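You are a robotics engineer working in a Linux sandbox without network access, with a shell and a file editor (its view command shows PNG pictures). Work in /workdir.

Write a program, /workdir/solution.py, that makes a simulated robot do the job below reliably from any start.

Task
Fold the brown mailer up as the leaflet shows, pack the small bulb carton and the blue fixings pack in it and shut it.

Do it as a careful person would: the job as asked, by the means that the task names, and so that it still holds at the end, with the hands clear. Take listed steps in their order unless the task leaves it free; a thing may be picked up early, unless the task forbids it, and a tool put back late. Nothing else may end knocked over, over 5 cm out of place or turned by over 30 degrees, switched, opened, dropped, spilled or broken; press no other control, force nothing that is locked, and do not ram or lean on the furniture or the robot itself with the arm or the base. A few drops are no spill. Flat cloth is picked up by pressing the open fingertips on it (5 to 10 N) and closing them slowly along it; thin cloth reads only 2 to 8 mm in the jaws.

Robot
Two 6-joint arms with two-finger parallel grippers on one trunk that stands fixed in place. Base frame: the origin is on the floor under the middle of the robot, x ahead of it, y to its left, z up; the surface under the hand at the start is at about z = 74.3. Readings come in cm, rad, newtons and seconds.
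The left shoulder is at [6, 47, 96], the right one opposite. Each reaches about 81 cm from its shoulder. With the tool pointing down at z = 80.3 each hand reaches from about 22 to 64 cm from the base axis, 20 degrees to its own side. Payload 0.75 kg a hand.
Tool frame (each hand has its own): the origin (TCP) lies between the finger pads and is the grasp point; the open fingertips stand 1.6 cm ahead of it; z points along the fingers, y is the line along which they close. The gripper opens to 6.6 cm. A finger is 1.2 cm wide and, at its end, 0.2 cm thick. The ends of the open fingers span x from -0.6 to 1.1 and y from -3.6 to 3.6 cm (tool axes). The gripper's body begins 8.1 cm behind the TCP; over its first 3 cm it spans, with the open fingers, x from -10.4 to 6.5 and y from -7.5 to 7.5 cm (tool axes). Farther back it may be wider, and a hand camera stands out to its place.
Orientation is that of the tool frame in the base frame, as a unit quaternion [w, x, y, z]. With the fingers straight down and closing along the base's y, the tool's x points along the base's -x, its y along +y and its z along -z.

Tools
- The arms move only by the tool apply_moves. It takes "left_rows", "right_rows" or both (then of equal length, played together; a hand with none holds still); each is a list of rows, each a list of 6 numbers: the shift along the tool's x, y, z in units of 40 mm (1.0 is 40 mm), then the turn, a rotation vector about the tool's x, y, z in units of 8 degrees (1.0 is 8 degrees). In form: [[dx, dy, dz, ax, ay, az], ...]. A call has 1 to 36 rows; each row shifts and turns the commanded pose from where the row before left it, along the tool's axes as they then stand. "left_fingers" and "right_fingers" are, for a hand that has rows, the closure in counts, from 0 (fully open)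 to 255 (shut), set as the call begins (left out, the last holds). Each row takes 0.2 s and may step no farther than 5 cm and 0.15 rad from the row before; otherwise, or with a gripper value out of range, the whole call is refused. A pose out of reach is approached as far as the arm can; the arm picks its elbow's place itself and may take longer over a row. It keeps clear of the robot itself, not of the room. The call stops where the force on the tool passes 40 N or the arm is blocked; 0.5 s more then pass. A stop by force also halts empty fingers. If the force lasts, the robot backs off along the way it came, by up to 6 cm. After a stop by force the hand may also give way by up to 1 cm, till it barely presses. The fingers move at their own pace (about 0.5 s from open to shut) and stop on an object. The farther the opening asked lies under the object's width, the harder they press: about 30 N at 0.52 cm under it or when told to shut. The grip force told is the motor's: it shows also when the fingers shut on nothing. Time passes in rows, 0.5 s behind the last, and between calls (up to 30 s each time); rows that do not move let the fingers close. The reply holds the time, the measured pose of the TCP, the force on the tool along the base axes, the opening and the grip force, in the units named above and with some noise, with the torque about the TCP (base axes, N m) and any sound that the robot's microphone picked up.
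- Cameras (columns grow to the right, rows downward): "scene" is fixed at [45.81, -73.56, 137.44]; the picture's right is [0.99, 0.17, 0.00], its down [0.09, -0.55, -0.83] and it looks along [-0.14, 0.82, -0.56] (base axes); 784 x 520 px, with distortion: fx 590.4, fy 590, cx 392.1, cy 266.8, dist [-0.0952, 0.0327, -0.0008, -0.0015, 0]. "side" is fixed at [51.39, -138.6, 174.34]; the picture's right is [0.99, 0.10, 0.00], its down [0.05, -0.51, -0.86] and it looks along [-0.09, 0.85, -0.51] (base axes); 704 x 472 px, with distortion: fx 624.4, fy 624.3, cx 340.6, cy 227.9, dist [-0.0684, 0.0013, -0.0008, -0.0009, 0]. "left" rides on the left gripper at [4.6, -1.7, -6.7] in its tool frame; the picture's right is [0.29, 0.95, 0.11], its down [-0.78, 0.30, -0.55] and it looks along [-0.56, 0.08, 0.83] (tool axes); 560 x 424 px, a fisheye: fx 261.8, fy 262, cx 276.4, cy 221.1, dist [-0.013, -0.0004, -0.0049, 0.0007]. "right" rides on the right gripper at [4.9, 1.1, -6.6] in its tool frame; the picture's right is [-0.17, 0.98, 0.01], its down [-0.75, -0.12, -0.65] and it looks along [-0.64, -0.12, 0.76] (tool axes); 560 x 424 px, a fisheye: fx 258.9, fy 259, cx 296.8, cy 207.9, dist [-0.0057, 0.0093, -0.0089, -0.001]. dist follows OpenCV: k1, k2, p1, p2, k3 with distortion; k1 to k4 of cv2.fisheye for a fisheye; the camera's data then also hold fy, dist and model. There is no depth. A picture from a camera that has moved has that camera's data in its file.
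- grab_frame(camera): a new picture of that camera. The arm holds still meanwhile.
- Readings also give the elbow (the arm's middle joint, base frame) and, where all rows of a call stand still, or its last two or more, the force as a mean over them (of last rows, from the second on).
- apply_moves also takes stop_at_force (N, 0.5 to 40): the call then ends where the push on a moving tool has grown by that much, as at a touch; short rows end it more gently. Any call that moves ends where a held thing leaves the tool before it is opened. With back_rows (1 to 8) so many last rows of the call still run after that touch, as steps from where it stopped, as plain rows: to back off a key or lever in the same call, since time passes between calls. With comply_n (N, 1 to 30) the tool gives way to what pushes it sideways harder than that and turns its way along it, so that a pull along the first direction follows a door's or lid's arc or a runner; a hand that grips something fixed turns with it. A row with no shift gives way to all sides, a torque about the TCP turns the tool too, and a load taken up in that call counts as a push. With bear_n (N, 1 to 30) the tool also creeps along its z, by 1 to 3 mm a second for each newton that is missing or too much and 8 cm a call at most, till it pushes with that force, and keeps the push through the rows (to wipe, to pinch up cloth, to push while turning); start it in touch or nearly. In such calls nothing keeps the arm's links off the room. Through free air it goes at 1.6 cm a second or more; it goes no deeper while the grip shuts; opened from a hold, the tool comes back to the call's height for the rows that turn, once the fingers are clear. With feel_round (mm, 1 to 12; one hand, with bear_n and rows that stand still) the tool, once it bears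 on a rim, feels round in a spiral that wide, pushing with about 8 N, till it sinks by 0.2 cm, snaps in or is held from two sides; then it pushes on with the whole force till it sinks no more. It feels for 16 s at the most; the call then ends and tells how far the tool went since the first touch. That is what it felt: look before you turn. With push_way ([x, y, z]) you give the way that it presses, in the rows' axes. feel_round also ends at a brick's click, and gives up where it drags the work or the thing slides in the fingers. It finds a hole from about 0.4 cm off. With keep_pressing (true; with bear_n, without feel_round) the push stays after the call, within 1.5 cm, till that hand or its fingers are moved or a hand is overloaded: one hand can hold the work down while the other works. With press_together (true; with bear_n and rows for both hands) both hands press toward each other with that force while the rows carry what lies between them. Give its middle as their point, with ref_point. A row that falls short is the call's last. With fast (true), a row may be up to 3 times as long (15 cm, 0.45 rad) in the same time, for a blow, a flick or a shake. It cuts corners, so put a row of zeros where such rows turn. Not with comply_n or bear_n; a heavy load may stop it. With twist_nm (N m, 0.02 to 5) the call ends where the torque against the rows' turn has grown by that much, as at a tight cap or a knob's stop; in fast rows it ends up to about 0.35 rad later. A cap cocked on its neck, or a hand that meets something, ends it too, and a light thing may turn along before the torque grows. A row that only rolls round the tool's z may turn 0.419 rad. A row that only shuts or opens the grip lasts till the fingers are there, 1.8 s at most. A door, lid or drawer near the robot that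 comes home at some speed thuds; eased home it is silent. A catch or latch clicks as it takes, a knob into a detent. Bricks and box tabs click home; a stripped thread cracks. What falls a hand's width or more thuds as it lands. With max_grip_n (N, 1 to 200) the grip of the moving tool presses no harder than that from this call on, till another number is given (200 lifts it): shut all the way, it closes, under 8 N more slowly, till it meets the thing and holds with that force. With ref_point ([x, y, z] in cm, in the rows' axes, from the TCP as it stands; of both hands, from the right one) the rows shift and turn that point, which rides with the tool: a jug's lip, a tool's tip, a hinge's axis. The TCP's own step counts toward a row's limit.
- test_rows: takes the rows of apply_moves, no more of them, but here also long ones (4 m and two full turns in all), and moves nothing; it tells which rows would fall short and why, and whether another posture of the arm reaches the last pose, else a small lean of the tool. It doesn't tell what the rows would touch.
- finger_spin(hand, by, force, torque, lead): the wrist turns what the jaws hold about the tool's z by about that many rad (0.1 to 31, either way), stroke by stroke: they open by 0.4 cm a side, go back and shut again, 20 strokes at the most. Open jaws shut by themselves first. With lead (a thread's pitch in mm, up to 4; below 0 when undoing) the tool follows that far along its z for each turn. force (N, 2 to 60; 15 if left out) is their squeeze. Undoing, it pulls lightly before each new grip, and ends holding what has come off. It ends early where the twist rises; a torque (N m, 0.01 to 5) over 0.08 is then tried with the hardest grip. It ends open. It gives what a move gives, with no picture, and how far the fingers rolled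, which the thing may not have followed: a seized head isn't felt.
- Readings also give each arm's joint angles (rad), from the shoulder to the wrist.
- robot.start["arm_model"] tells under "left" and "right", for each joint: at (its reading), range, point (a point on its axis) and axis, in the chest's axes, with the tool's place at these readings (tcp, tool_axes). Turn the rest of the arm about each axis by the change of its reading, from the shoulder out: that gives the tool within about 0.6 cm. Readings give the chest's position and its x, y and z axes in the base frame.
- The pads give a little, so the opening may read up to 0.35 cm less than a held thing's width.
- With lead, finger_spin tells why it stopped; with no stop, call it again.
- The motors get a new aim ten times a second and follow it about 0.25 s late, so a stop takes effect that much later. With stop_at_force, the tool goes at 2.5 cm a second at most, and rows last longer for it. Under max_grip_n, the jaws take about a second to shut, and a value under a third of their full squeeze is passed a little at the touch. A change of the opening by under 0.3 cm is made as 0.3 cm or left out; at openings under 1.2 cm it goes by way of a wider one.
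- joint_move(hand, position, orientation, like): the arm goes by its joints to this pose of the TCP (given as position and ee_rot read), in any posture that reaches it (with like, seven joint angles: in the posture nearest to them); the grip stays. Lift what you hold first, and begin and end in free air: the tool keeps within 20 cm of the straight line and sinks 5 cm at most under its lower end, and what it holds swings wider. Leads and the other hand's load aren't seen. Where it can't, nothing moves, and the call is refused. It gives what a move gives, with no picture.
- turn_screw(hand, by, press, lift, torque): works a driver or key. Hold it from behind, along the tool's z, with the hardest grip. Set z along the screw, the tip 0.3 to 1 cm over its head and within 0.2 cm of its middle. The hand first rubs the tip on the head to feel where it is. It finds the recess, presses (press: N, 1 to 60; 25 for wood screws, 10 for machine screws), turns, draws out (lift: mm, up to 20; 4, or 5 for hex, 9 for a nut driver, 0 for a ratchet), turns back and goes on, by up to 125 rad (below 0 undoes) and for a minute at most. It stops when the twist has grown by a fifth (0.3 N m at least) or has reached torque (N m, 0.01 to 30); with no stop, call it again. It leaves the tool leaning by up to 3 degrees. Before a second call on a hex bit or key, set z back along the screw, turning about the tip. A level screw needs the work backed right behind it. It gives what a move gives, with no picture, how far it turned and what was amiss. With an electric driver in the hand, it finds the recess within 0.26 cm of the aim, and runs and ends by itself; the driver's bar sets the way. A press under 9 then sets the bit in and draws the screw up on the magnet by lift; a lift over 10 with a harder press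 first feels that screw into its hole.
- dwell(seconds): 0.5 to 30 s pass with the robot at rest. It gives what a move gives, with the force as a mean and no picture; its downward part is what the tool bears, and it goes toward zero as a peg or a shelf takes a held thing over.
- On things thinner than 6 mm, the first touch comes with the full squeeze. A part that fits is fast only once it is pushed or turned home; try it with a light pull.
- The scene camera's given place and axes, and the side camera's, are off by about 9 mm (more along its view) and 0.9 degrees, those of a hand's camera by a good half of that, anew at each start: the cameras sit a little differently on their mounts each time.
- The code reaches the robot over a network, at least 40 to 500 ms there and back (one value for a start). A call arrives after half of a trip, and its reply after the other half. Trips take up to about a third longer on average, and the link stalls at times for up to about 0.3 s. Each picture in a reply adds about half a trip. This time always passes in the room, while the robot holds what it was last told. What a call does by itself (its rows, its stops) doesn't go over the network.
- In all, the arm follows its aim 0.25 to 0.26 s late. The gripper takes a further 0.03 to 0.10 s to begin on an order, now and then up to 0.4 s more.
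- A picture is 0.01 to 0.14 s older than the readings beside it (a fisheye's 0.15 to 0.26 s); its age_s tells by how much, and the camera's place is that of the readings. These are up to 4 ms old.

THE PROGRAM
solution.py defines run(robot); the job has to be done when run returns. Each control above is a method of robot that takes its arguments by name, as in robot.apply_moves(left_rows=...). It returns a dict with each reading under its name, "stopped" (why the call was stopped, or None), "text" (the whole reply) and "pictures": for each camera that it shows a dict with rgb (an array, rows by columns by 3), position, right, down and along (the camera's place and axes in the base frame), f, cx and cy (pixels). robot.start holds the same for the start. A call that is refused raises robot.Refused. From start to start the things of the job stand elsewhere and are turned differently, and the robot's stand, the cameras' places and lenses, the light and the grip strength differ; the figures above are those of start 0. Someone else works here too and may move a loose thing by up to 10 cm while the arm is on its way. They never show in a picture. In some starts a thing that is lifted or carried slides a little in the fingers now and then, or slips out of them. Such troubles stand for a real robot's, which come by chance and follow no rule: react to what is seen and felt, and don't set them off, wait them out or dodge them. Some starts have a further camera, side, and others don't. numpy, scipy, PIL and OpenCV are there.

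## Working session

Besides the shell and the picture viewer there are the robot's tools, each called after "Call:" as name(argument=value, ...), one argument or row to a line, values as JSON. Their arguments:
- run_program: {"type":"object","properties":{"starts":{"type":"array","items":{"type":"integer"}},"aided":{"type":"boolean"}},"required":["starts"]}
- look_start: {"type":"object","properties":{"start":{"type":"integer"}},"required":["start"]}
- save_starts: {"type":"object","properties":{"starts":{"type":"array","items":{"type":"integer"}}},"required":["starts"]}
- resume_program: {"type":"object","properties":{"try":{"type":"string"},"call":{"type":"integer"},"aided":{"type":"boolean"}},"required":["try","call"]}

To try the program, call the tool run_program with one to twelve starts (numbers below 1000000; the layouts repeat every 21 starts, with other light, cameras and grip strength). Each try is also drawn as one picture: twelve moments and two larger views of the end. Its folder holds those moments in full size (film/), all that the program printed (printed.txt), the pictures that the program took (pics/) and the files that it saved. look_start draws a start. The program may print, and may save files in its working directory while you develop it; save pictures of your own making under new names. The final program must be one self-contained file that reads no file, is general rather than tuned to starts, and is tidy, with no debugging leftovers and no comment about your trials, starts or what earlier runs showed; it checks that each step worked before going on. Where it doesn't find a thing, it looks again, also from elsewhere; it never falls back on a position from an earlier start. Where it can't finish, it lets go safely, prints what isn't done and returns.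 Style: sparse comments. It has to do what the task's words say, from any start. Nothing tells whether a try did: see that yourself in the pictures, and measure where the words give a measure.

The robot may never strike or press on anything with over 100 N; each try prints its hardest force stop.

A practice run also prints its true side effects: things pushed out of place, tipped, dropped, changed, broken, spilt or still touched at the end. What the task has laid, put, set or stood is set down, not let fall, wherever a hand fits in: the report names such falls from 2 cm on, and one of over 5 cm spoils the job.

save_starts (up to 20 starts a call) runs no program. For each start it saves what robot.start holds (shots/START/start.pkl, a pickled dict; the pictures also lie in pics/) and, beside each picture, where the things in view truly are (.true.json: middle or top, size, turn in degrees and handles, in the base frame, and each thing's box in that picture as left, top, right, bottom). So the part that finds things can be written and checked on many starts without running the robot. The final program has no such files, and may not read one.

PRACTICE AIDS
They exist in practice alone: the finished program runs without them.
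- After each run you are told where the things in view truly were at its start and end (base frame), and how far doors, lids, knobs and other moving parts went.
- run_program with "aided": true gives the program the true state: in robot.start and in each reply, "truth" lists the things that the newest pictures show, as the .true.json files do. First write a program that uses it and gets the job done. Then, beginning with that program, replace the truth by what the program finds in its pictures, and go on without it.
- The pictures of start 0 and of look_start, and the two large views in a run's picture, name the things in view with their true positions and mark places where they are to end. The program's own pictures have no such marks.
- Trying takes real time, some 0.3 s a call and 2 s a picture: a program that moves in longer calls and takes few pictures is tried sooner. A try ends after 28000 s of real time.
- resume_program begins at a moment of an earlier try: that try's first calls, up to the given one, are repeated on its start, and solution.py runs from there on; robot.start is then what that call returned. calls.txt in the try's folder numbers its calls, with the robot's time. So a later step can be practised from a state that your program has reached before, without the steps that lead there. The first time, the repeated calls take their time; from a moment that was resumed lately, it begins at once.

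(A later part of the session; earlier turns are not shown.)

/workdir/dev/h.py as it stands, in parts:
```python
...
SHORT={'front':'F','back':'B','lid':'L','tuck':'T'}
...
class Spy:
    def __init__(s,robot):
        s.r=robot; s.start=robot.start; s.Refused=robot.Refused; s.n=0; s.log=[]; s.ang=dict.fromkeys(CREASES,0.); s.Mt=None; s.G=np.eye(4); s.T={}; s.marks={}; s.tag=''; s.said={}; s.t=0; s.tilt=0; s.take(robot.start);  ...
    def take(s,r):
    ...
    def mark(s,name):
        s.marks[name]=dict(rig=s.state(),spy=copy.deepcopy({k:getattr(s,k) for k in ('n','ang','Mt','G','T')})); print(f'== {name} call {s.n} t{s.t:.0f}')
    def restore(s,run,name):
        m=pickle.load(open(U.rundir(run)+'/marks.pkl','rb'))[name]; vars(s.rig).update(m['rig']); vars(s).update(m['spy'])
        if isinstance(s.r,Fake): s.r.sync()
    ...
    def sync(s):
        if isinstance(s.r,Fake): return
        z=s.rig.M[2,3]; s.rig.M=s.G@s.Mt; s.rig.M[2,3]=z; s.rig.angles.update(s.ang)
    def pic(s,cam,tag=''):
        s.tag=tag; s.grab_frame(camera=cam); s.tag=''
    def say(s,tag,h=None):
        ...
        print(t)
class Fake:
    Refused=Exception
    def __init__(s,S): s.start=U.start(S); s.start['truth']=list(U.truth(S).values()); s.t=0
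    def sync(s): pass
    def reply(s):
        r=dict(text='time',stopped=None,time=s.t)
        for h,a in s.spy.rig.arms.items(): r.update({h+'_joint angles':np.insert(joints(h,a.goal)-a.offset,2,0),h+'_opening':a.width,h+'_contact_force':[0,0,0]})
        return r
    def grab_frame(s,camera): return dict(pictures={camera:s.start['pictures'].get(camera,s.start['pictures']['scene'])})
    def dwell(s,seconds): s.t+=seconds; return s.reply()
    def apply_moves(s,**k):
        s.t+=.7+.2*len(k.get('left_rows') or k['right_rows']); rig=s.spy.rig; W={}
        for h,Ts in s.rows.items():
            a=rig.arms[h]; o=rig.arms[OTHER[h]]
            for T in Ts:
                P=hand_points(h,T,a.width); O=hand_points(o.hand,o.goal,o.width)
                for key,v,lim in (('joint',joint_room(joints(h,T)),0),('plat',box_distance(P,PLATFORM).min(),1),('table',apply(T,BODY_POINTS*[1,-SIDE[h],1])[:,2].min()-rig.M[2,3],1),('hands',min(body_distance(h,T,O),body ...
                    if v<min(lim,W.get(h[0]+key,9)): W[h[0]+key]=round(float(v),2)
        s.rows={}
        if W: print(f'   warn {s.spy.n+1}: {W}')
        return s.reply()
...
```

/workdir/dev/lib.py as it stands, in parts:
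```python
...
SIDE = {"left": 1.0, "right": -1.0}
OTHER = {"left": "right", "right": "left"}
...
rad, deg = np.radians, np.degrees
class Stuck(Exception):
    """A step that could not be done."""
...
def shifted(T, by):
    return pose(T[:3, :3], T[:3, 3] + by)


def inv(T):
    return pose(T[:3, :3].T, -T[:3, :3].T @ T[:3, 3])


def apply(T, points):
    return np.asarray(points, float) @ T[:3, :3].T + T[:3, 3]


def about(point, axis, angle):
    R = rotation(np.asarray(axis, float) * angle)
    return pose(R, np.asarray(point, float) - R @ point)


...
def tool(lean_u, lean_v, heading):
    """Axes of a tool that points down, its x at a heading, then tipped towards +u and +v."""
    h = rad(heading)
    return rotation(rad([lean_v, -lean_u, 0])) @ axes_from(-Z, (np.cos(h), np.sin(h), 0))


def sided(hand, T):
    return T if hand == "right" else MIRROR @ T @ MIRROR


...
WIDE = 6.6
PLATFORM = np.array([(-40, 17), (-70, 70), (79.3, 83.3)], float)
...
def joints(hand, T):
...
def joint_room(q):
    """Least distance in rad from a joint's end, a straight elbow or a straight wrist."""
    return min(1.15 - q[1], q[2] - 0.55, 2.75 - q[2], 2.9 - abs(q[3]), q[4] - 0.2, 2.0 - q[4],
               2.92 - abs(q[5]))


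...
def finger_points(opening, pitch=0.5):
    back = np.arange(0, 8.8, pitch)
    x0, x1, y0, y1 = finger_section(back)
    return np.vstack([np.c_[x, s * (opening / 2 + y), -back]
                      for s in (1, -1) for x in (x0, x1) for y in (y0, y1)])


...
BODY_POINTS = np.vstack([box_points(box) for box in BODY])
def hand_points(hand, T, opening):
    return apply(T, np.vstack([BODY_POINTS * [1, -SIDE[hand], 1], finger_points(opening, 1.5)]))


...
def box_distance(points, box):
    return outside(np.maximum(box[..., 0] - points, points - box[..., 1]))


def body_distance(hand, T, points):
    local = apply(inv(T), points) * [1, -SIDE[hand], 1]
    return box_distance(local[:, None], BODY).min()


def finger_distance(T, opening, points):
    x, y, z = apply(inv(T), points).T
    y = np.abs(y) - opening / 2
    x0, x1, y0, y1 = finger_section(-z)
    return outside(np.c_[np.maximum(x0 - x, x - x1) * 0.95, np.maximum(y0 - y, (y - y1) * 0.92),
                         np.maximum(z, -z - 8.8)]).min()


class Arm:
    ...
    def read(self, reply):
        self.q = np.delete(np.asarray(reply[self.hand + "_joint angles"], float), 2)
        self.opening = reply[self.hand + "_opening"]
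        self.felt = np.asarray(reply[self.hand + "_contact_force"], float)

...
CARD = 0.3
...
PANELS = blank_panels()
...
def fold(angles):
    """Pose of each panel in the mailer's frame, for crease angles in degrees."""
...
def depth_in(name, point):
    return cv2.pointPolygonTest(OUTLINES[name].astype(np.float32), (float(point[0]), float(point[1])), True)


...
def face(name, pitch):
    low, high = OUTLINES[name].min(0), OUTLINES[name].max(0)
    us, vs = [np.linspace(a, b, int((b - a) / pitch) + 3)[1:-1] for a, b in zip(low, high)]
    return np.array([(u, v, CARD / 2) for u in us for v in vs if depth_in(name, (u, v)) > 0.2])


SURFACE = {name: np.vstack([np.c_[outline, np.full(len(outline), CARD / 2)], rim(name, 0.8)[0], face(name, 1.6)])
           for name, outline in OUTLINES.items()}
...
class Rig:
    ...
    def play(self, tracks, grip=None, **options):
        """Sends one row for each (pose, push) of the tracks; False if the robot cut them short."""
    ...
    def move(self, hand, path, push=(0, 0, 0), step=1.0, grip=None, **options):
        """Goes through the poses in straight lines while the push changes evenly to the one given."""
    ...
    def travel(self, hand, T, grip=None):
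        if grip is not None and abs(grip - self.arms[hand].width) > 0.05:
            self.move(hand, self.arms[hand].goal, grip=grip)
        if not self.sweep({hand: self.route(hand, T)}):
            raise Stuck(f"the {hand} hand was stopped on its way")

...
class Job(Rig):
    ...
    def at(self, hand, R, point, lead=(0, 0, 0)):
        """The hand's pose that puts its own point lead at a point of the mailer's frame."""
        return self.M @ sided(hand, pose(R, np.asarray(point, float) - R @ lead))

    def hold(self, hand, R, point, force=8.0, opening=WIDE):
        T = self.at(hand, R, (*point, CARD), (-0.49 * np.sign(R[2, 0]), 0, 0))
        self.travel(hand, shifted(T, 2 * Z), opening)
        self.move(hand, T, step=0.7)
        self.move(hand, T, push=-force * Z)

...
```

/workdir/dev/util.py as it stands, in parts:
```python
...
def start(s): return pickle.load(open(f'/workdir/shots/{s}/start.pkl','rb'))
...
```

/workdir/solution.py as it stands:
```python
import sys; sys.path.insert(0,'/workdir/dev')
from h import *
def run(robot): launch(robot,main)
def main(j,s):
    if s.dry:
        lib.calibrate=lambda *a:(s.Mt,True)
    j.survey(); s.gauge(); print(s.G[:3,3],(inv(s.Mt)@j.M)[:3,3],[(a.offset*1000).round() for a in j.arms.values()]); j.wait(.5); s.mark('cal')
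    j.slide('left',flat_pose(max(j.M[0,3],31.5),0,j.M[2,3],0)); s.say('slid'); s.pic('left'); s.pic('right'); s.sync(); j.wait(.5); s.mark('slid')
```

View /workdir/start0/pics/000_scene.png

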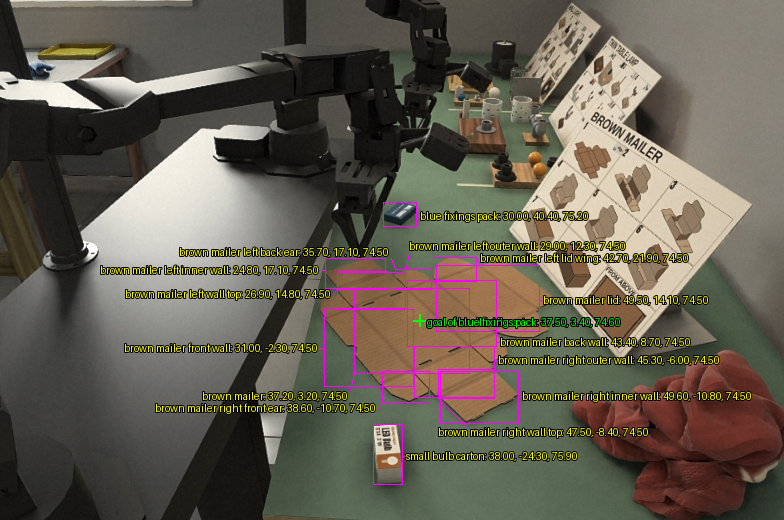

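```bash
cd /workdir && dev/o; cat dev/show.py | head -40; cat dev/util.py
```

```text
== runs/019_start6
[ 0.56 0.07 -0.03] [ 0.63 -0.15 -0.03] [array([ -6., 6., -3., 35., -40., -66.]), array([-11., 7., -6., 16., -8., -17.])]
== cal call 25 t38
31 slid dM 0.2,1.7,0.1,-5.0
== slid call 34 t50
from util import *
import argparse
a=argparse.ArgumentParser(); a.add_argument('run'); a.add_argument('-c',default=''); a.add_argument('-t',default=''); a.add_argument('-n',type=int,default=3); a.add_argument('-w',type=int,default=560); a.add_argument('-s',default=':'); a.add_argument('-z',type=float,default=0)
a=a.parse_args()
L=[e for e in load(a.run) if e['kind']=='pic' and (not a.c or e['cam'] in a.c.split(',')) and any(t in e['tag'] for t in a.t.split(','))]
L=eval('L['+a.s+']') if ':' in a.s else [L[int(i)] for i in a.s.split(',')]
ims=[]
for e in L:
    p=Picture(e['pic']); im=p.rgb
    if a.z and e['cam'] in('scene','side'):
        c=np.array(e['M'][:3,3] if e.get('M') is not None else e['truth'].get('brown mailer',{'centre':[36,0,74]})['centre'])+[2,0,5]
        x,y=p.project(c); r=a.z*p.f[0]/np.linalg.norm(c-p.T[:3,3]); k=a.w/(2*r)
        im=cv2.warpAffine(im,np.array([[k,0,a.w/2-k*x],[0,k,a.w*.378-k*y]]),(a.w,int(a.w*.757)),flags=cv2.INTER_CUBIC)
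    im=cv2.resize(im,(a.w,int(a.w*im.shape[0]/im.shape[1])),interpolation=cv2.INTER_AREA if a.w<im.shape[1] else cv2.INTER_CUBIC)
    im=(255*(im/255.)**0.8).astype(np.uint8)
    ims.append(label(im,f"{e['n']} {e['cam']} {e['tag']}"))
save('a',grid(ims,a.n)); print(len(ims))
import sys,json,glob,pickle
sys.path.insert(0,'/workdir/dev')
from base import *
np.set_printoptions(precision=2,suppress=True,linewidth=200)
def truth(s):
    T={}
    for f in glob.glob(f'/workdir/shots/{s}/pics/*.true.json'):
        for t in json.load(open(f))['things']: T[t['name']]=t
    return T
CEN={'':(0,0),'back wall':(8.31,0),'front wall':(-8.27,0),'lid':(16.45,0),'tuck flap':(24.27,0)}
for n,sg in (('left',1),('right',-1)):
    CEN.update({n+' back ear':(8.16,sg*11.355),n+' front ear':(-8.16,sg*11.355),n+' inner wall':(0,sg*18.66),n+' outer wall':(0,sg*12.24),n+' wall top':(0,sg*15.48),n+' lid wing':(16.52,sg*10.33)})
def flat_pose(T):
    A=[];B=[]
    for n,c in CEN.items():
        k=('brown mailer '+n).strip()
        if k in T: A.append(c);B.append(T[k]['centre'][:2])
    A=np.array(A);B=np.array(B);a=A-A.mean(0);b=B-B.mean(0)
    th=np.arctan2((a[:,0]*b[:,1]-a[:,1]*b[:,0]).sum(),(a*b).sum())
    R=rotvec(Z*th); p=B.mean(0)-R[:2,:2]@A.mean(0)
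    m=T['brown mailer']; z=(m['centre'][2]-0.15+m['foot_top_z'][0])/2
    return pose(R,[p[0],p[1],z])
def start(s): return pickle.load(open(f'/workdir/shots/{s}/start.pkl','rb'))
def loadpic(path):
    d=json.load(open(path.replace('.png','.json'))); d['rgb']=cv2.imread(path)[:,:,::-1]; return Picture(d)
def rectify(pic,M,ur,vr,ppc,z=0.3):
    u=np.arange(ur[1],ur[0],-1/ppc);v=np.arange(vr[1],vr[0],-1/ppc)
    U,V=np.meshgrid(u,v,indexing='ij')
    px=pic.project(apply(M,np.stack([U,V,0*U+z],-1))).astype(np.float32)
    return cv2.remap(pic.rgb,px[...,0],px[...,1],cv2.INTER_CUBIC)
def save(name,rgb): cv2.imwrite('/workdir/tmp/'+name+'.png',np.ascontiguousarray(rgb[:,:,::-1]))
def grid(ims,n,w=None):
    if w: ims=[cv2.resize(i,(w,int(w*i.shape[0]/i.shape[1])),interpolation=cv2.INTER_AREA if w<i.shape[1] else cv2.INTER_CUBIC) for i in ims]
    h=max(i.shape[0] for i in ims);w=max(i.shape[1] for i in ims)
    ims=[np.pad(i,((0,h-i.shape[0]),(0,w-i.shape[1]),(0,0))) for i in ims]
    while len(ims)%n: ims.append(np.zeros_like(ims[0]))
    return np.vstack([np.hstack(ims[i:i+n]) for i in range(0,len(ims),n)])
def rundir(n):
    n,_,s=str(n).partition('.')
    if n=='l': n=max(int(d.split('/')[-1].split('_')[0]) for d in glob.glob('/workdir/runs/*'))
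    return sorted(d for d in glob.glob(f'/workdir/runs/{int(n):03d}_*') if not s or d.split('/')[-1].split('_')[1]=='start'+s)[0]
def load(n): return pickle.load(open(rundir(n)+'/log.pkl','rb'))
def label(im,t):
    im=im.copy(); cv2.putText(im,str(t),(5,18),0,0.55,(255,255,0),2); return im
```

View /workdir/runs/019_start6/film.png

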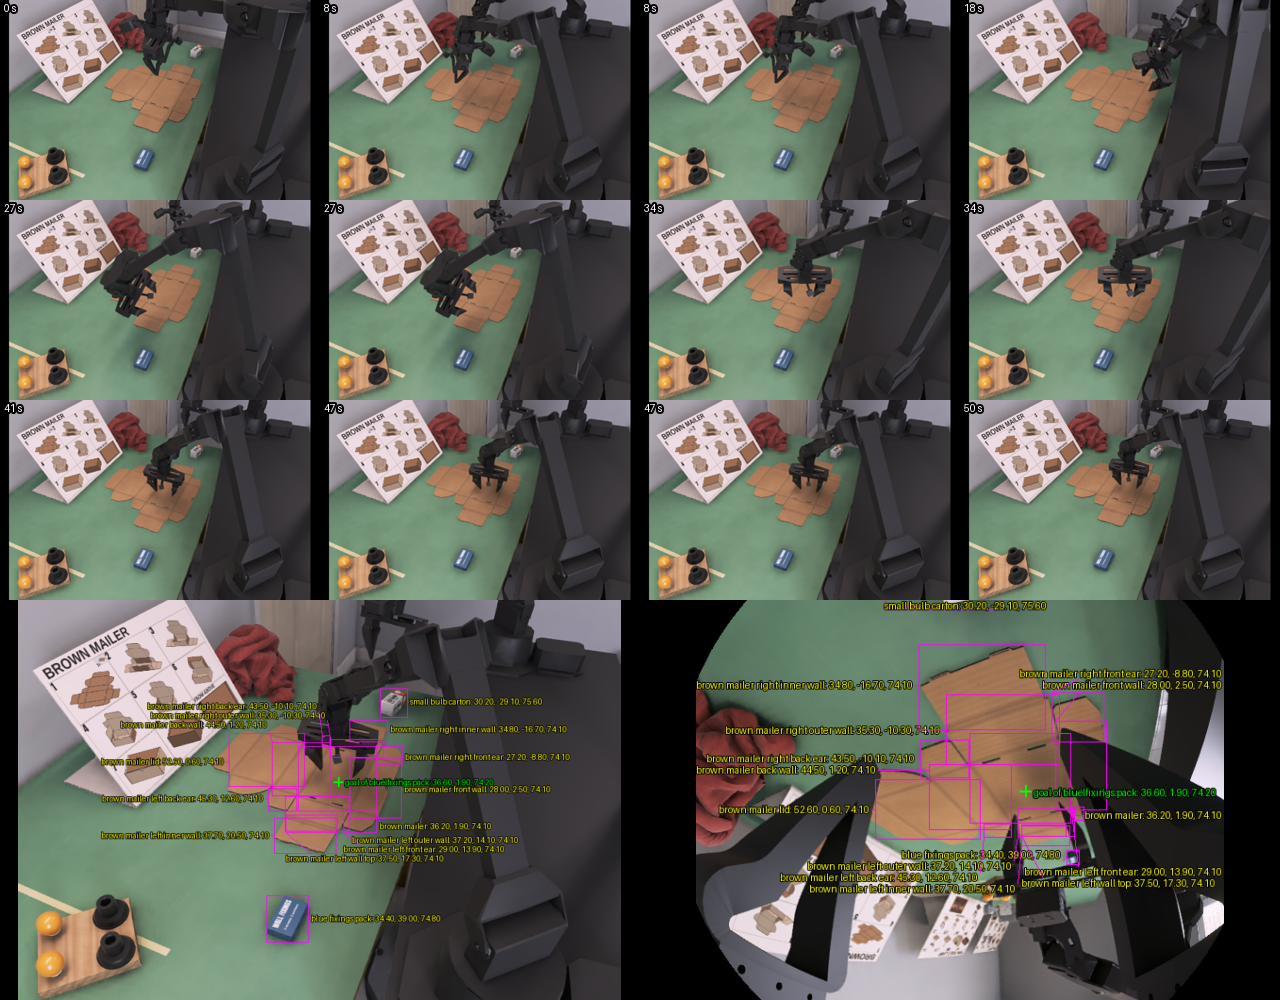

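```bash
cd /workdir && python3 - <<'E'
import re
p='src/50_job.py'; t=open(p).read()
t+='''
    def stroke(self, hand, crease, lead, keys):
        """Poses and pushes that lead a point of the hand along a panel's outer face as it folds.

        A key holds: rows since the key before, fold angle, distance from the crease, place
        along it, the tool's attitude, and the push towards the crease and against the face.
        """
        parent, point, axis, _ = PANELS[crease.format("right")]
        base = fold(self.angles)[PANELS[crease.format(hand)][0]]
        keys = np.array(keys, float)
        rows = np.cumsum(keys[:, 0])
        track = []
        for row in np.arange(rows[0], rows[-1] + 1):
            angle, radius, along, *attitude, inward, against = [np.interp(row, rows, c) for c in keys.T[1:]]
            T = sided(hand, base) @ about([*point, CARD / 2], axis, rad(angle))
            out = np.cross(Z, axis)
            spot = apply(T, [*point, 0] + radius * out + along * np.abs(axis))
            push = T[:3, :3] @ (against * Z - inward * out) * [1, -SIDE[hand], 1]
            track.append((self.at(hand, tool(*attitude), spot, lead), self.M[:3, :3] @ push))
        return track
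'''
open(p,'w').write(t)
p='dev/h.py'; t=open(p).read()
t=t.replace("class Fake:",'''    def steps(s,hand,track,n,cams=(),tag='',**k):
        for i in range(0,len(track),n):
            ok=s.rig.play({hand:track[i:i+n]},**k)
            for c in cams: s.pic(c,f'{tag}{i+n}')
            s.say(f'{tag}{i+n}',hand)
            if not ok: raise Stuck('stopped')
class Fake:''')
open(p,'w').write(t)
E
python3 -c "
import sys; sys.path.insert(0,'dev')
from lib import *
print(tool(0,0,-90).round(2))"
dev/mk 6 <<'E'
def main(j,s):
    s.restore(19,'slid')
    j.hold('left',tool(0,40,-90),(-4.3,8),10); s.say('hold','left'); s.sync()
    lead=(-.49,-3.3,0)
    tr=j.stroke('right','back',lead,[
     (0,0,6.3,-11.3,-12,25,-100,0,0),
     (3,0,6.3,-11.3,-12,25,-100,0,-3),
     (3,0,5.5,-11.0,-12,25,-100,2,-3),
     (4,0,5.5,-9.6,-12,25,-100,2,-3),
     (5,0,5.5,-9.6,-12,25,-100,10,-2),
     (3,0,5.5,-9.6,-12,25,-100,10,0),
     (6,4,5.5,-9.6,-12,25,-100,10,.5),
     (6,15,5.5,-9.6,-8,32,-100,9,1),
     (6,35,5.5,-9.6,0,42,-100,6,1.5),
     (6,60,5.2,-9,10,52,-100,2,2),
     (5,95,4.8,-8.5,20,55,-100,0,2)])
    j.travel('right',shifted(tr[0][0],2*Z),WIDE); j.move('right',tr[0][0],step=.7); s.say('down','right'); s.mark('down')
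    s.steps('right',tr,6,['right','scene'])
E
```

```text
[[ 0. -1.  0.]
 [-1. -0.  0.]
 [ 0.  0. -1.]]
== down call 39 t10
   warn 58: {'rhands': 1.25}
   warn 61: {'rhands': 0.05, 'rjoint': -0.16}
calls 63 time 25
```

```bash
cd /workdir && cat >> dev/h.py <<'E'
def report(j,hand,T,ang,width,tag=''):
    q=joints(hand,T); F=fold(ang); o=j.arms[OTHER[hand]]; P=hand_points(hand,T,width); O=hand_points(o.hand,o.goal,o.width)
    C={n:apply(j.M@F[n],SURFACE[n]) for n in PANELS}
    b=min((body_distance(hand,T,c),n) for n,c in C.items())
    fp=apply(T,finger_points(width,.25)); f=[]
    for n,c in C.items():
        l=apply(inv(j.M@F[n]),fp); d=finger_distance(T,width,c)
        for p in l[np.abs(l[:,2]-.15)<d]:
            if depth_in(n,p)>0: d=min(d,abs(p[2]-.15))
        f.append((d-.15,n))
    hands=min(body_distance(hand,T,O),body_distance(o.hand,o.goal,P),finger_distance(T,width,O),finger_distance(o.goal,o.width,P))
    print(f"{tag} q345 {q[3]:.1f} {q[4]:.2f} {q[5]:.1f} room {joint_room(q):.2f} hands {hands:.1f} plat {box_distance(P,PLATFORM).min():.1f} tab {apply(T,BODY_POINTS*[1,-SIDE[hand],1])[:,2].min()-j.M[2,3]:.1f}/{fp[:,2].min()-j.M[2,3]:.1f} xmax {P[:,0].max():.0f} body {SHORT.get(b[1],'b')} {b[0]:.1f} fing",' '.join(f"{SHORT.get(n,'b')} {d:.1f}" for d,n in sorted(f) if d<.8))
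def check(j,hand,crease,lead,keys,width=WIDE):
    for k in keys:
        T=j.stroke(hand,crease,lead,[(0,*k[1:])])[0][0]; report(j,hand,T,{**j.angles,crease.format(hand):k[1]},width,str(k[1]))
E
dev/mk 6 <<'E'
def main(j,s):
    s.restore(19,'slid')
    j.hold('left',tool(0,40,-90),(-4.3,8),10); s.say('hold','left'); s.sync()
    lead=(.49,-3.3,0)
    check(j,'right','back',lead,[
     (0,0,6.3,-11.3,-12,25,-100,0,0),
     (3,0,5.5,-9.8,-12,25,-100,10,0),
     (6,15,5.5,-9.8,-8,32,-100,9,1),
     (6,35,5.5,-9.8,0,42,-100,6,1.5),
     (6,60,5.2,-9,0,52,-100,2,2),
     (5,95,4.8,-8.5,20,55,-100,0,2),
     (5,95,4.8,-8.5,0,55,-100,0,2),
     (5,95,4.8,-8.5,0,55,-90,0,2),
     (5,90,4.8,-8.5,0,45,-90,0,2),
     ])
E
```

```text
0 q345 0.6 0.93 -1.1 room 0.31 hands 4.5 plat 21.6 tab 5.2/-0.1 xmax 55 body ri 6.3 fing rw 0.2 rbe 0.8
0 q345 0.6 0.92 -1.0 room 0.30 hands 2.9 plat 20.9 tab 5.2/-0.1 xmax 54 body ri 6.1 fing rbe -0.1 B -0.0 rw 0.1 L 0.6
15 q345 0.8 0.77 -1.2 room 0.38 hands 3.1 plat 19.9 tab 5.5/1.4 xmax 53 body rw 5.1 fing rbe -0.0 B 0.1 rw 0.1 L 0.6
35 q345 1.2 0.58 -1.7 room 0.38 hands 2.5 plat 17.8 tab 5.4/3.2 xmax 50 body rw 3.8 fing rbe 0.0 rw 0.0 B 0.2 L 0.7
60 q345 1.6 0.65 -2.1 room 0.45 hands 0.8 plat 15.9 tab 5.2/4.5 xmax 49 body rw 1.1 fing rw -0.6 B -0.2 rbe -0.1 L 0.1
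95 q345 2.6 0.62 -3.1 room -0.14 hands 0.5 plat 9.7 tab 3.2/3.9 xmax 42 body rw 0.9 fing rw -0.7 rbe -0.2 B -0.1 L 0.0
95 q345 1.8 0.67 -2.3 room 0.47 hands 0.9 plat 13.0 tab 5.0/4.9 xmax 46 body rw 0.3 fing B -0.0 rbe 0.1 L 0.3 rw 0.3
95 q345 1.8 0.68 -2.5 room 0.46 hands 1.2 plat 12.7 tab 4.7/4.9 xmax 45 body rw 0.5 fing B -0.0 rbe 0.1 L 0.1 rw 0.1
90 q345 1.5 0.54 -2.1 room 0.34 hands 0.8 plat 13.3 tab 6.4/4.9 xmax 45 body rw -0.7 fing B -0.0 L 0.0 rbe 0.1 rw 0.1
calls 37 time 6
```

```bash
cd /workdir && dev/mk 6 <<'E'
def main(j,s):
    s.restore(19,'slid')
    j.hold('left',tool(0,42,-90),(-4.3,7),10); s.say('hold','left'); s.sync()
    lead=(.49,-3.3,0)
    tr=j.stroke('right','back',lead,[
     (0,0,6.1,-11.7,-12,22,-100,0,0),
     (3,0,6.1,-11.7,-12,22,-100,0,-3),
     (3,0,5.5,-11.3,-12,22,-100,2,-3),
     (4,0,5.5,-9.9,-12,22,-100,2,-3),
     (5,0,5.5,-9.9,-12,22,-100,10,-2),
     (3,0,5.5,-9.9,-12,22,-100,10,0),
     (6,4,5.5,-9.9,-12,22,-100,10,.5),
     (6,15,5.5,-9.9,-10,30,-100,9,1),
     (6,35,5.5,-9.9,-6,40,-100,6,1.5),
     (6,60,5.4,-9.6,-6,50,-100,2,2),
     (5,95,4.8,-9,0,57,-95,0,2)])
    j.travel('right',shifted(tr[0][0],2*Z),WIDE); j.move('right',tr[0][0],step=.7); s.say('down','right'); s.mark('down')
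    s.steps('right',tr,6,['right','scene'])
E
```

```text
== down call 39 t10
calls 63 time 25
```

Call:
resume_program(
  try="019_start6",
  call=34,
  aided=true,
)

```text
start 6: the program crashed; ended at 50 s after 0 calls; force stops 0; side effects: none; picture: runs/020_start6/film.png
truly, at the start (base frame, cm): brown mailer middle [36.0, 5.0, 74.0], turned -97.0 degrees; small bulb carton middle [30.2, -29.1, 75.6], turned -107.0 degrees; brown mailer inside top [36.4, 5.0, 74.2], turned -97.0 degrees; blue fixings pack middle [34.4, 39.0, 74.8], turned -94.0 degrees; brown mailer left wall top middle [37.8, 20.4, 74.0], turned to 0.0 degrees (shut 90.0, open 0.0); brown mailer left inner wall middle [38.2, 23.6, 74.0], turned to 0.0 degrees (shut 90.0, open 0.0); brown mailer left outer wall middle [37.4, 17.2, 74.0], turned to -0.0 degrees (shut 90.0, open 0.0); brown mailer left front ear middle [29.2, 17.3, 74.0], turned to -0.0 degrees (shut 90.0, open 0.0); brown mailer left back ear middle [45.4, 15.4, 74.0], turned to 0.0 degrees (shut 90.0, open 0.0); brown mailer front wall middle [27.8, 6.0, 74.0], turned to 0.0 degrees (shut 90.0, open 0.0); brown mailer back wall middle [44.3, 4.1, 74.0], turned to -0.0 degrees (shut 90.0, open 0.0); brown mailer left lid wing middle [53.6, 13.4, 74.0], turned to 0.0 degrees (shut 90.0, open 0.0); brown mailer right front ear middle [26.6, -5.3, 74.0], turned to -0.0 degrees (shut 90.0, open 0.0); brown mailer right outer wall middle [34.6, -7.1, 74.0], turned to -0.0 degrees (shut 90.0, open 0.0); brown mailer right wall top middle [34.2, -10.3, 74.0], turned to 0.0 degrees (shut 90.0, open 0.0); brown mailer right inner wall middle [33.9, -13.5, 74.0], turned to 0.0 degrees (shut 90.0, open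 0.0)
truly, at the end (base frame, cm): brown mailer middle [36.2, 1.9, 74.1], turned -94.0 degrees; small bulb carton middle [30.2, -29.1, 75.6], turned -107.0 degrees; brown mailer inside top [36.6, 1.9, 74.2], turned -94.0 degrees; blue fixings pack middle [34.4, 39.0, 74.8], turned -94.0 degrees; brown mailer front wall middle [28.0, 2.5, 74.1], turned to 0.1 degrees (shut 90.0, open 0.0); brown mailer back wall middle [44.5, 1.2, 74.1], turned to -0.0 degrees (shut 90.0, open 0.0); brown mailer left outer wall middle [37.2, 14.1, 74.1], turned to 0.0 degrees (shut 90.0, open 0.0); brown mailer left front ear middle [29.0, 13.9, 74.1], turned to 0.0 degrees (shut 90.0, open 0.0); brown mailer left back ear middle [45.3, 12.6, 74.1], turned to 0.0 degrees (shut 90.0, open 0.0); brown mailer left wall top middle [37.5, 17.3, 74.1], turned to -0.0 degrees (shut 90.0, open 0.0); brown mailer right outer wall middle [35.3, -10.3, 74.1], turned to 0.0 degrees (shut 90.0, open 0.0); brown mailer right front ear middle [27.2, -8.8, 74.1], turned to 0.0 degrees (shut 90.0, open 0.0); brown mailer right back ear middle [43.5, -10.1, 74.1], turned to 0.0 degrees (shut 90.0, open 0.0); brown mailer lid middle [52.6, 0.6, 74.1], turned to -0.0 degrees (shut 90.0, open 0.0); brown mailer left inner wall middle [37.7, 20.5, 74.1], turned to -0.0 degrees (shut 90.0, open 0.0); brown mailer right inner wall middle [34.8, -16.7, 74.1], turned to -0.0 degrees (shut 90.0, open 0.0)
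truly, parts that move: brown mailer left wall top turns from 90 (shut) to 0 (open) degrees: 0 at the start, 0 to 0 on the way, -0 at the end; brown mailer left inner wall turns from 90 (shut) to 0 (open) degrees: 0 at the start, 0 to 0 on the way, -0 at the end; brown mailer left outer wall turns from 90 (shut) to 0 (open) degrees: -0 at the start, -0 to -0 on the way, 0 at the end; brown mailer left front ear turns from 90 (shut) to 0 (open) degrees: -0 at the start, -0 to -0 on the way, 0 at the end; brown mailer left back ear turns from 90 (shut) to 0 (open) degrees: 0 at the start, 0 to 0 on the way, 0 at the end; brown mailer front wall turns from 90 (shut) to 0 (open) degrees: 0 at the start, 0 to 0.1 on the way, 0.1 at the end; brown mailer back wall turns from 90 (shut) to 0 (open) degrees: -0 at the start, -0 to -0 on the way, -0 at the end; brown mailer left lid wing turns from 90 (shut) to 0 (open) degrees: 0 at the start, 0 to 0 on the way, 0 at the end
Traceback (most recent call last):
  File "solution.py", line 3, in run
    def run(robot): launch(robot,main)
                    ~~~~~~^^^^^^^^^^^^
  File "/workdir/dev/h.py", line 92, in launch
    spy=Spy(robot); rig=spy.rig=(cls or getattr(lib,'Job',Rig))(spy)
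                                ~~~~~~~~~~~~~~~~~~~~~~~~~~~~~~~^^^^^
  File "/workdir/dev/lib.py", line 511, in __init__
    arm.mount = inv(arm.pose) @ Picture(robot.start["pictures"][hand]).T
                                        ~~~~~~~~~~~~~~~~~~~~~~~^^^^^^
KeyError: 'left'
```

```bash
cd /workdir && dev/o -n 4 -w 400 -z 22 -s 2,3,8,9,10,11,14,15
```

```text
== runs/020_start6cat: runs/020_start6/out.txt: No such file or directory
Traceback (most recent call last):
  File "/workdir/dev/show.py", line 5, in <module>
    L=[e for e in load(a.run) if e['kind']=='pic' and (not a.c or e['cam'] in a.c.split(',')) and any(t in e['tag'] for t in a.t.split(','))]
                  ~~~~^^^^^^^
  File "/workdir/dev/util.py", line 42, in load
    def load(n): return pickle.load(open(rundir(n)+'/log.pkl','rb'))
                                    ~~~~^^^^^^^^^^^^^^^^^^^^^^^^^^^
FileNotFoundError: [Errno 2] No such file or directory: '/workdir/runs/020_start6/log.pkl'
```

View /workdir/tmp/a.png

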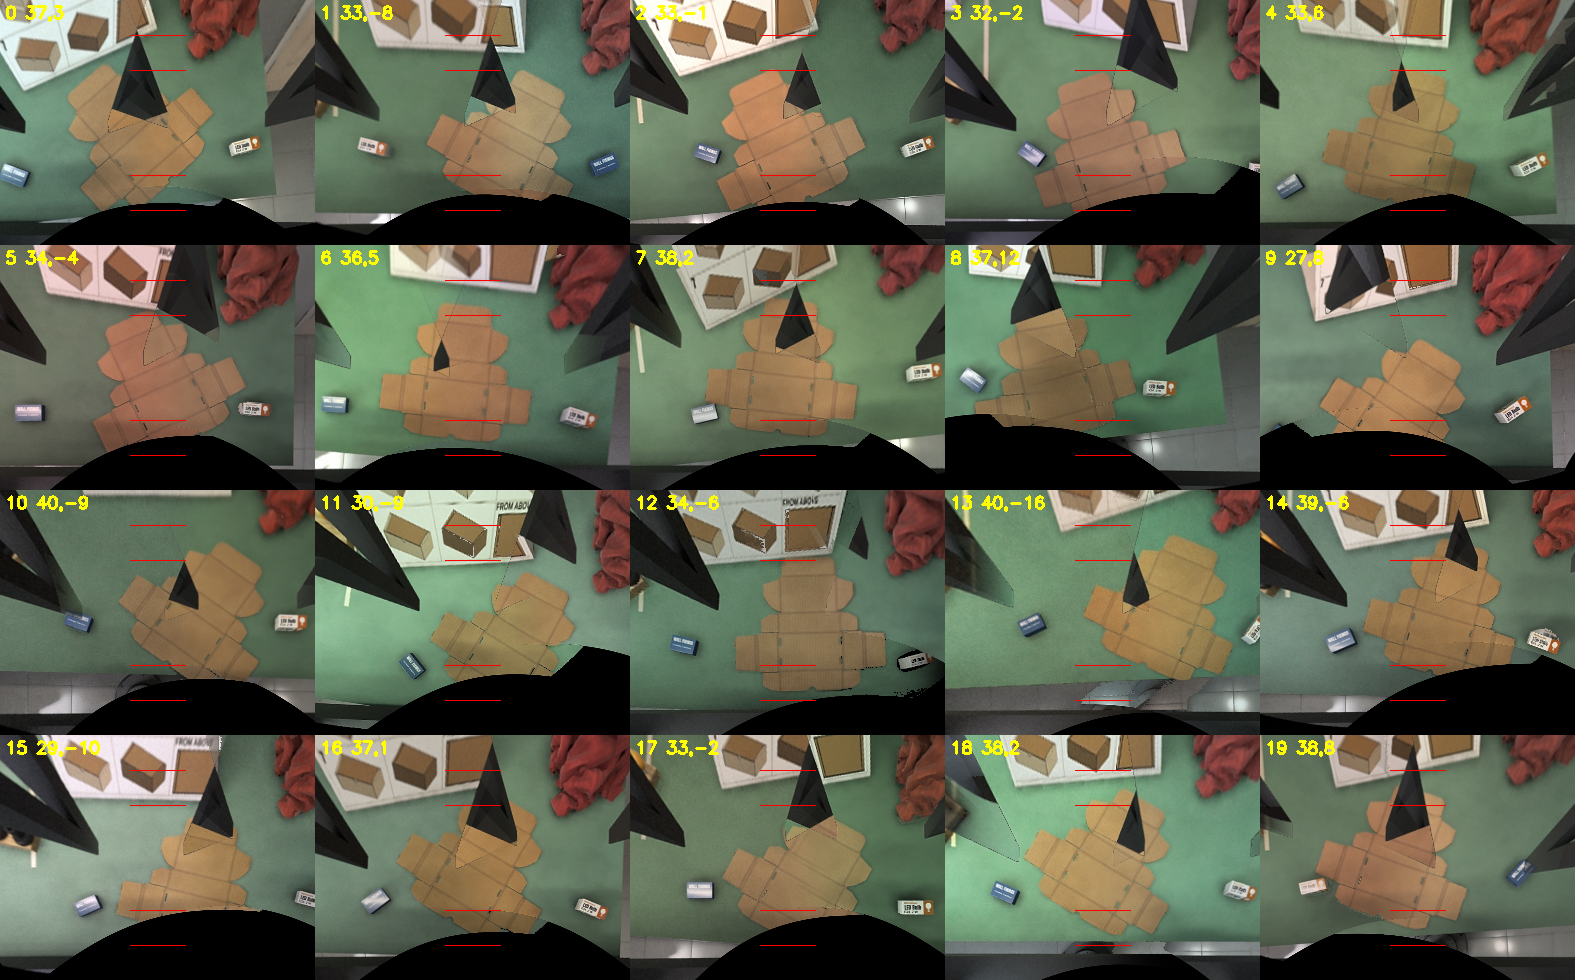

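```bash
cd /workdir && python3 - <<'E'
p='dev/h.py'; t=open(p).read()
t=t.replace("s.r=robot; s.start=robot.start;","s.r=robot; s.start=robot.start if 'left' in robot.start.get('pictures',{}) else {**robot.start,'pictures':U.start(0)['pictures']};")
open(p,'w').write(t)
E
```

```text
(no output)
```

Call:
resume_program(
  try="019_start6",
  call=34,
  aided=true,
)

```text
start 6: the program ran to its end; ended at 75 s after 29 calls; force stops 0; side effects: spares box is still touched; spares box front is still touched; picture: runs/021_start6/film.png
truly, at the start (base frame, cm): brown mailer middle [36.0, 5.0, 74.0], turned -97.0 degrees; small bulb carton middle [30.2, -29.1, 75.6], turned -107.0 degrees; brown mailer inside top [36.4, 5.0, 74.2], turned -97.0 degrees; blue fixings pack middle [34.4, 39.0, 74.8], turned -94.0 degrees; brown mailer left wall top middle [37.8, 20.4, 74.0], turned to 0.0 degrees (shut 90.0, open 0.0); brown mailer left inner wall middle [38.2, 23.6, 74.0], turned to 0.0 degrees (shut 90.0, open 0.0); brown mailer left outer wall middle [37.4, 17.2, 74.0], turned to -0.0 degrees (shut 90.0, open 0.0); brown mailer left front ear middle [29.2, 17.3, 74.0], turned to -0.0 degrees (shut 90.0, open 0.0); brown mailer left back ear middle [45.4, 15.4, 74.0], turned to 0.0 degrees (shut 90.0, open 0.0); brown mailer front wall middle [27.8, 6.0, 74.0], turned to 0.0 degrees (shut 90.0, open 0.0); brown mailer back wall middle [44.3, 4.1, 74.0], turned to -0.0 degrees (shut 90.0, open 0.0); brown mailer left lid wing middle [53.6, 13.4, 74.0], turned to 0.0 degrees (shut 90.0, open 0.0); brown mailer right front ear middle [26.6, -5.3, 74.0], turned to -0.0 degrees (shut 90.0, open 0.0); brown mailer right outer wall middle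 [34.6, -7.1, 74.0], turned to -0.0 degrees (shut 90.0, open 0.0); brown mailer right wall top middle [34.2, -10.3, 74.0], turned to 0.0 degrees (shut 90.0, open 0.0); brown mailer right inner wall middle [33.9, -13.5, 74.0], turned to 0.0 degrees (shut 90.0, open 0.0)
truly, at the end (base frame, cm): brown mailer middle [35.8, 1.8, 74.0], turned -94.0 degrees; small bulb carton middle [30.2, -29.1, 75.6], turned -107.0 degrees; brown mailer inside top [36.2, 1.7, 74.2], turned -94.0 degrees; blue fixings pack middle [34.4, 39.0, 74.8], turned -94.0 degrees; brown mailer right front ear middle [26.8, -9.0, 74.1], turned to 0.0 degrees (shut 90.0, open 0.0); brown mailer right outer wall middle [34.9, -10.5, 74.1], turned to 0.0 degrees (shut 90.0, open 0.0); brown mailer front wall middle [27.6, 2.4, 74.0], turned to -0.0 degrees (shut 90.0, open 0.0); brown mailer right wall top middle [34.7, -13.7, 74.1], turned to -0.0 degrees (shut 90.0, open 0.0); brown mailer right back ear middle [43.1, -10.2, 74.4], turned to 7.1 degrees (shut 90.0, open 0.0); brown mailer right inner wall middle [34.4, -16.8, 74.1], turned to -0.0 degrees (shut 90.0, open 0.0); brown mailer back wall middle [44.1, 1.1, 74.1], turned to 0.3 degrees (shut 90.0, open 0.0); brown mailer right lid wing middle [51.5, -9.8, 74.1], turned to -0.0 degrees (shut 90.0, open 0.0); brown mailer left front ear middle [28.5, 13.7, 74.1], turned to 0.0 degrees (shut 90.0, open 0.0); brown mailer lid middle [52.2, 0.5, 74.1], turned to -0.4 degrees (shut 90.0, open 0.0); brown mailer left outer wall middle [36.7, 14.0, 74.1], turned to -0.0 degrees (shut 90.0, open 0.0); brown mailer left back ear middle [44.8, 12.5, 74.1], turned to 0.0 degrees (shut 90.0, open 0.0)
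truly, parts that move: brown mailer left wall top turns from 90 (shut) to 0 (open) degrees: 0 at the start, 0 to 0 on the way, -0 at the end; brown mailer left inner wall turns from 90 (shut) to 0 (open) degrees: 0 at the start, 0 to 0 on the way, -0 at the end; brown mailer left outer wall turns from 90 (shut) to 0 (open) degrees: -0 at the start, -0 to -0 on the way, -0 at the end; brown mailer left front ear turns from 90 (shut) to 0 (open) degrees: -0 at the start, -0 to -0 on the way, 0 at the end; brown mailer left back ear turns from 90 (shut) to 0 (open) degrees: 0 at the start, 0 to 0 on the way, 0 at the end; brown mailer front wall turns from 90 (shut) to 0 (open) degrees: 0 at the start, 0 to 0.1 on the way, -0 at the end; brown mailer back wall turns from 90 (shut) to 0 (open) degrees: -0 at the start, -0 to 5.5 on the way, 0.3 at the end; brown mailer left lid wing turns from 90 (shut) to 0 (open) degrees: 0 at the start, 0 to 0 on the way, 0 at the end
```

```bash
cd /workdir && dev/o -n 4 -w 400 -z 22 -s 2,3,8,9,10,11,14,15
```

```text
== runs/021_start6
37 hold l -4.2,-7.6,0.6 lag 0.1,-0.3,-0.0 F 0,2,14 g6.6
39 down r 8.8,-10.6,1.4 lag 0.3,0.2,0.4 F -3,-2,3 g6.6
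== down call 39 t59
42 6 r 8.5,-10.7,0.9 lag 0.4,-0.2,-0.1 F 10,5,2 g6.6
45 12 r 8.0,-9.6,0.9 lag 0.1,-0.5,-0.2 F -4,-7,9 g6.6
48 18 r 7.7,-9.3,0.9 lag -0.2,-0.2,-0.1 F 9,-4,7 g6.6
51 24 r 7.7,-9.3,0.9 lag -0.2,-0.2,-0.4 F 9,-5,-4 g6.6
54 30 r 7.3,-9.3,1.7 lag -0.4,-0.2,-0.6 F 16,2,-6 g6.6 dM -0.4,-0.0,0.1,0.4 B=6 rbe=8
57 36 r 4.8,-8.1,3.2 lag -2.1,1.2,-0.7 F 6,5,-6 g6.6 B=0
60 42 r 4.2,-8.3,5.3 lag -1.2,0.9,-0.4 F 6,4,-6 g6.6
63 48 r 1.1,-8.2,5.3 lag -0.7,0.4,-0.3 F 5,4,-4 g6.6
8
```

View /workdir/tmp/a.png

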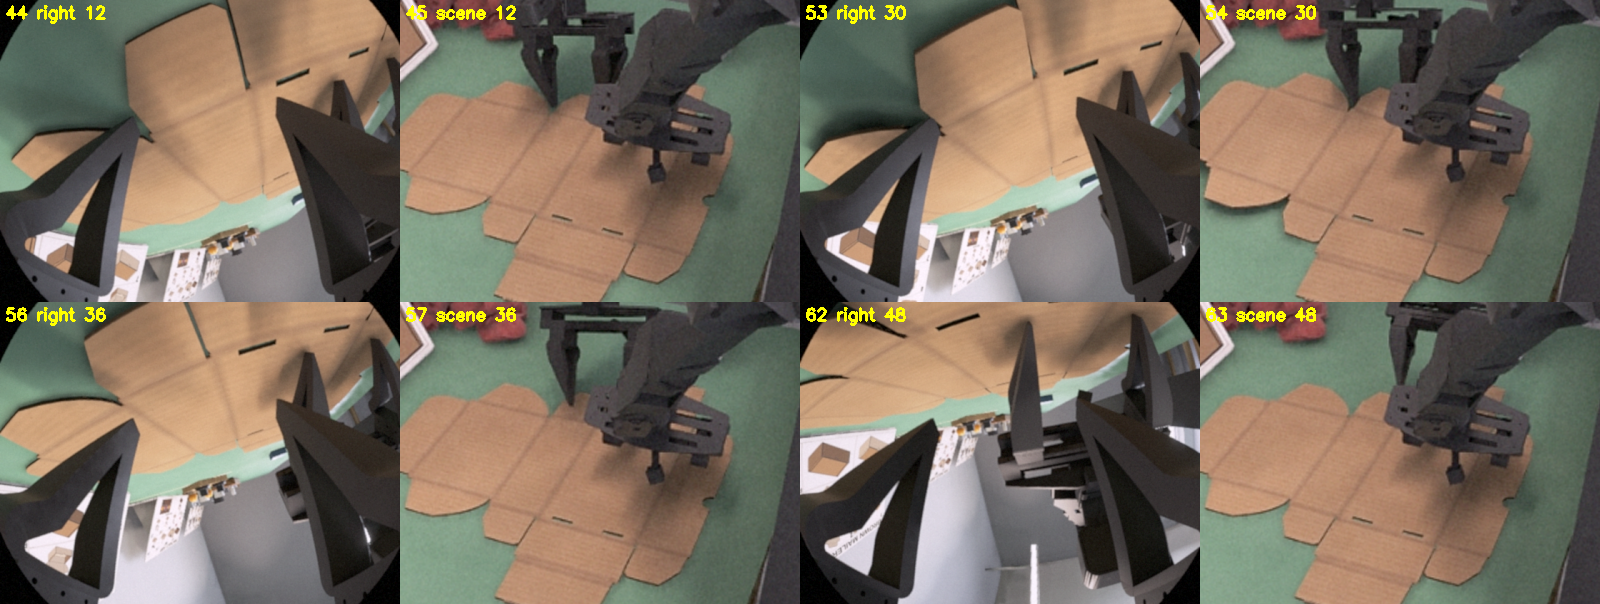

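```bash
cd /workdir && python3 - <<'E'
p='src/50_job.py'; t=open(p).read()
t=t.replace("angle, radius, along, *attitude, inward, against =","angle, radius, along, depth, *attitude, inward, against =").replace("spot, lead), self.M","spot, lead - depth * Z), self.M")
t=t.replace("along it, the tool's","along it, how far the fingertip reaches past that spot, the tool's")
open(p,'w').write(t)
E
dev/mk 6 <<'E'
def main(j,s):
    s.restore(21,'down')
    lead=(.49,-3.3,0)
    K=[
     (0,0,6.1,-11.7,0,-12,22,-100,0,0),
     (3,0,6.1,-11.7,0,-12,22,-100,0,-3),
     (3,0,5.5,-11.3,0,-12,22,-100,2,-3),
     (4,0,5.5,-9.7,0,-12,22,-100,2,-3),
     (5,0,5.5,-9.7,0,-12,22,-100,10,-2),
     (1,3,5.5,-9.7,0,-12,22,-100,10,1),
     (2,15,5.5,-9.7,0,-12,28,-100,9,2),
     (2,35,5.5,-9.7,0,-12,38,-100,7,2),
     (2,60,5.5,-9.7,0,-10,48,-100,3,2),
     (3,85,5.5,-9.9,1.3,-5,57,-97,0,2),
     (2,100,5.5,-9.9,1.5,0,57,-95,0,2)]
    if s.dry: check(j,'right','back',lead,K[-5:])
    tr=j.stroke('right','back',lead,K)
    s.steps('right',tr[:23],36,['right','scene'])
    s.steps('right',tr[23:],36,['right','scene'])
E
```

```text
15 q345 0.7 0.91 -1.1 room 0.34 hands 4.1 plat 20.8 tab 6.2/1.4 xmax 54 body rw 4.7 fing B -0.1 rbe -0.1 rw 0.0 L 0.5
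35 q345 0.9 0.85 -1.4 room 0.41 hands 3.5 plat 20.1 tab 6.4/3.1 xmax 53 body rw 2.0 fing rw -0.1 rbe 0.0 B 0.0 L 0.6
60 q345 1.3 0.81 -1.7 room 0.49 hands 3.1 plat 17.9 tab 6.4/4.8 xmax 51 body rw 1.0 fing rw -1.0 rbe 0.0 B 0.2 L 0.7
85 q345 1.7 0.78 -2.2 room 0.51 hands 2.5 plat 14.4 tab 4.7/4.9 xmax 47 body rw 1.1 fing B -0.0 rbe -0.0 L 0.1 rw 0.1
100 q345 1.9 0.72 -2.4 room 0.48 hands 2.3 plat 12.2 tab 4.4/4.8 xmax 45 body rw 0.9 fing B -0.1 rbe -0.1 L 0.2 rw 0.3
calls 45 time 7
```

```bash
cd /workdir && sed -i 's/(2,35,5.5,-9.7,0,-12,38/(2,35,5.5,-9.7,0,-12,42/; s/(2,60,5.5,-9.7,0,-10,48/(2,60,5.5,-9.7,0,-6,55/' solution.py && dev/dry 6 | sed -n 2,3p
```

```text
35 q345 1.0 0.85 -1.5 room 0.41 hands 3.6 plat 19.9 tab 5.8/3.1 xmax 53 body rw 2.0 fing rw -0.1 rbe 0.0 B 0.1 L 0.6
60 q345 1.5 0.80 -2.0 room 0.49 hands 3.2 plat 17.0 tab 5.1/4.8 xmax 50 body rw 1.8 fing rw -0.9 rbe 0.0 B 0.2 L 0.8
```

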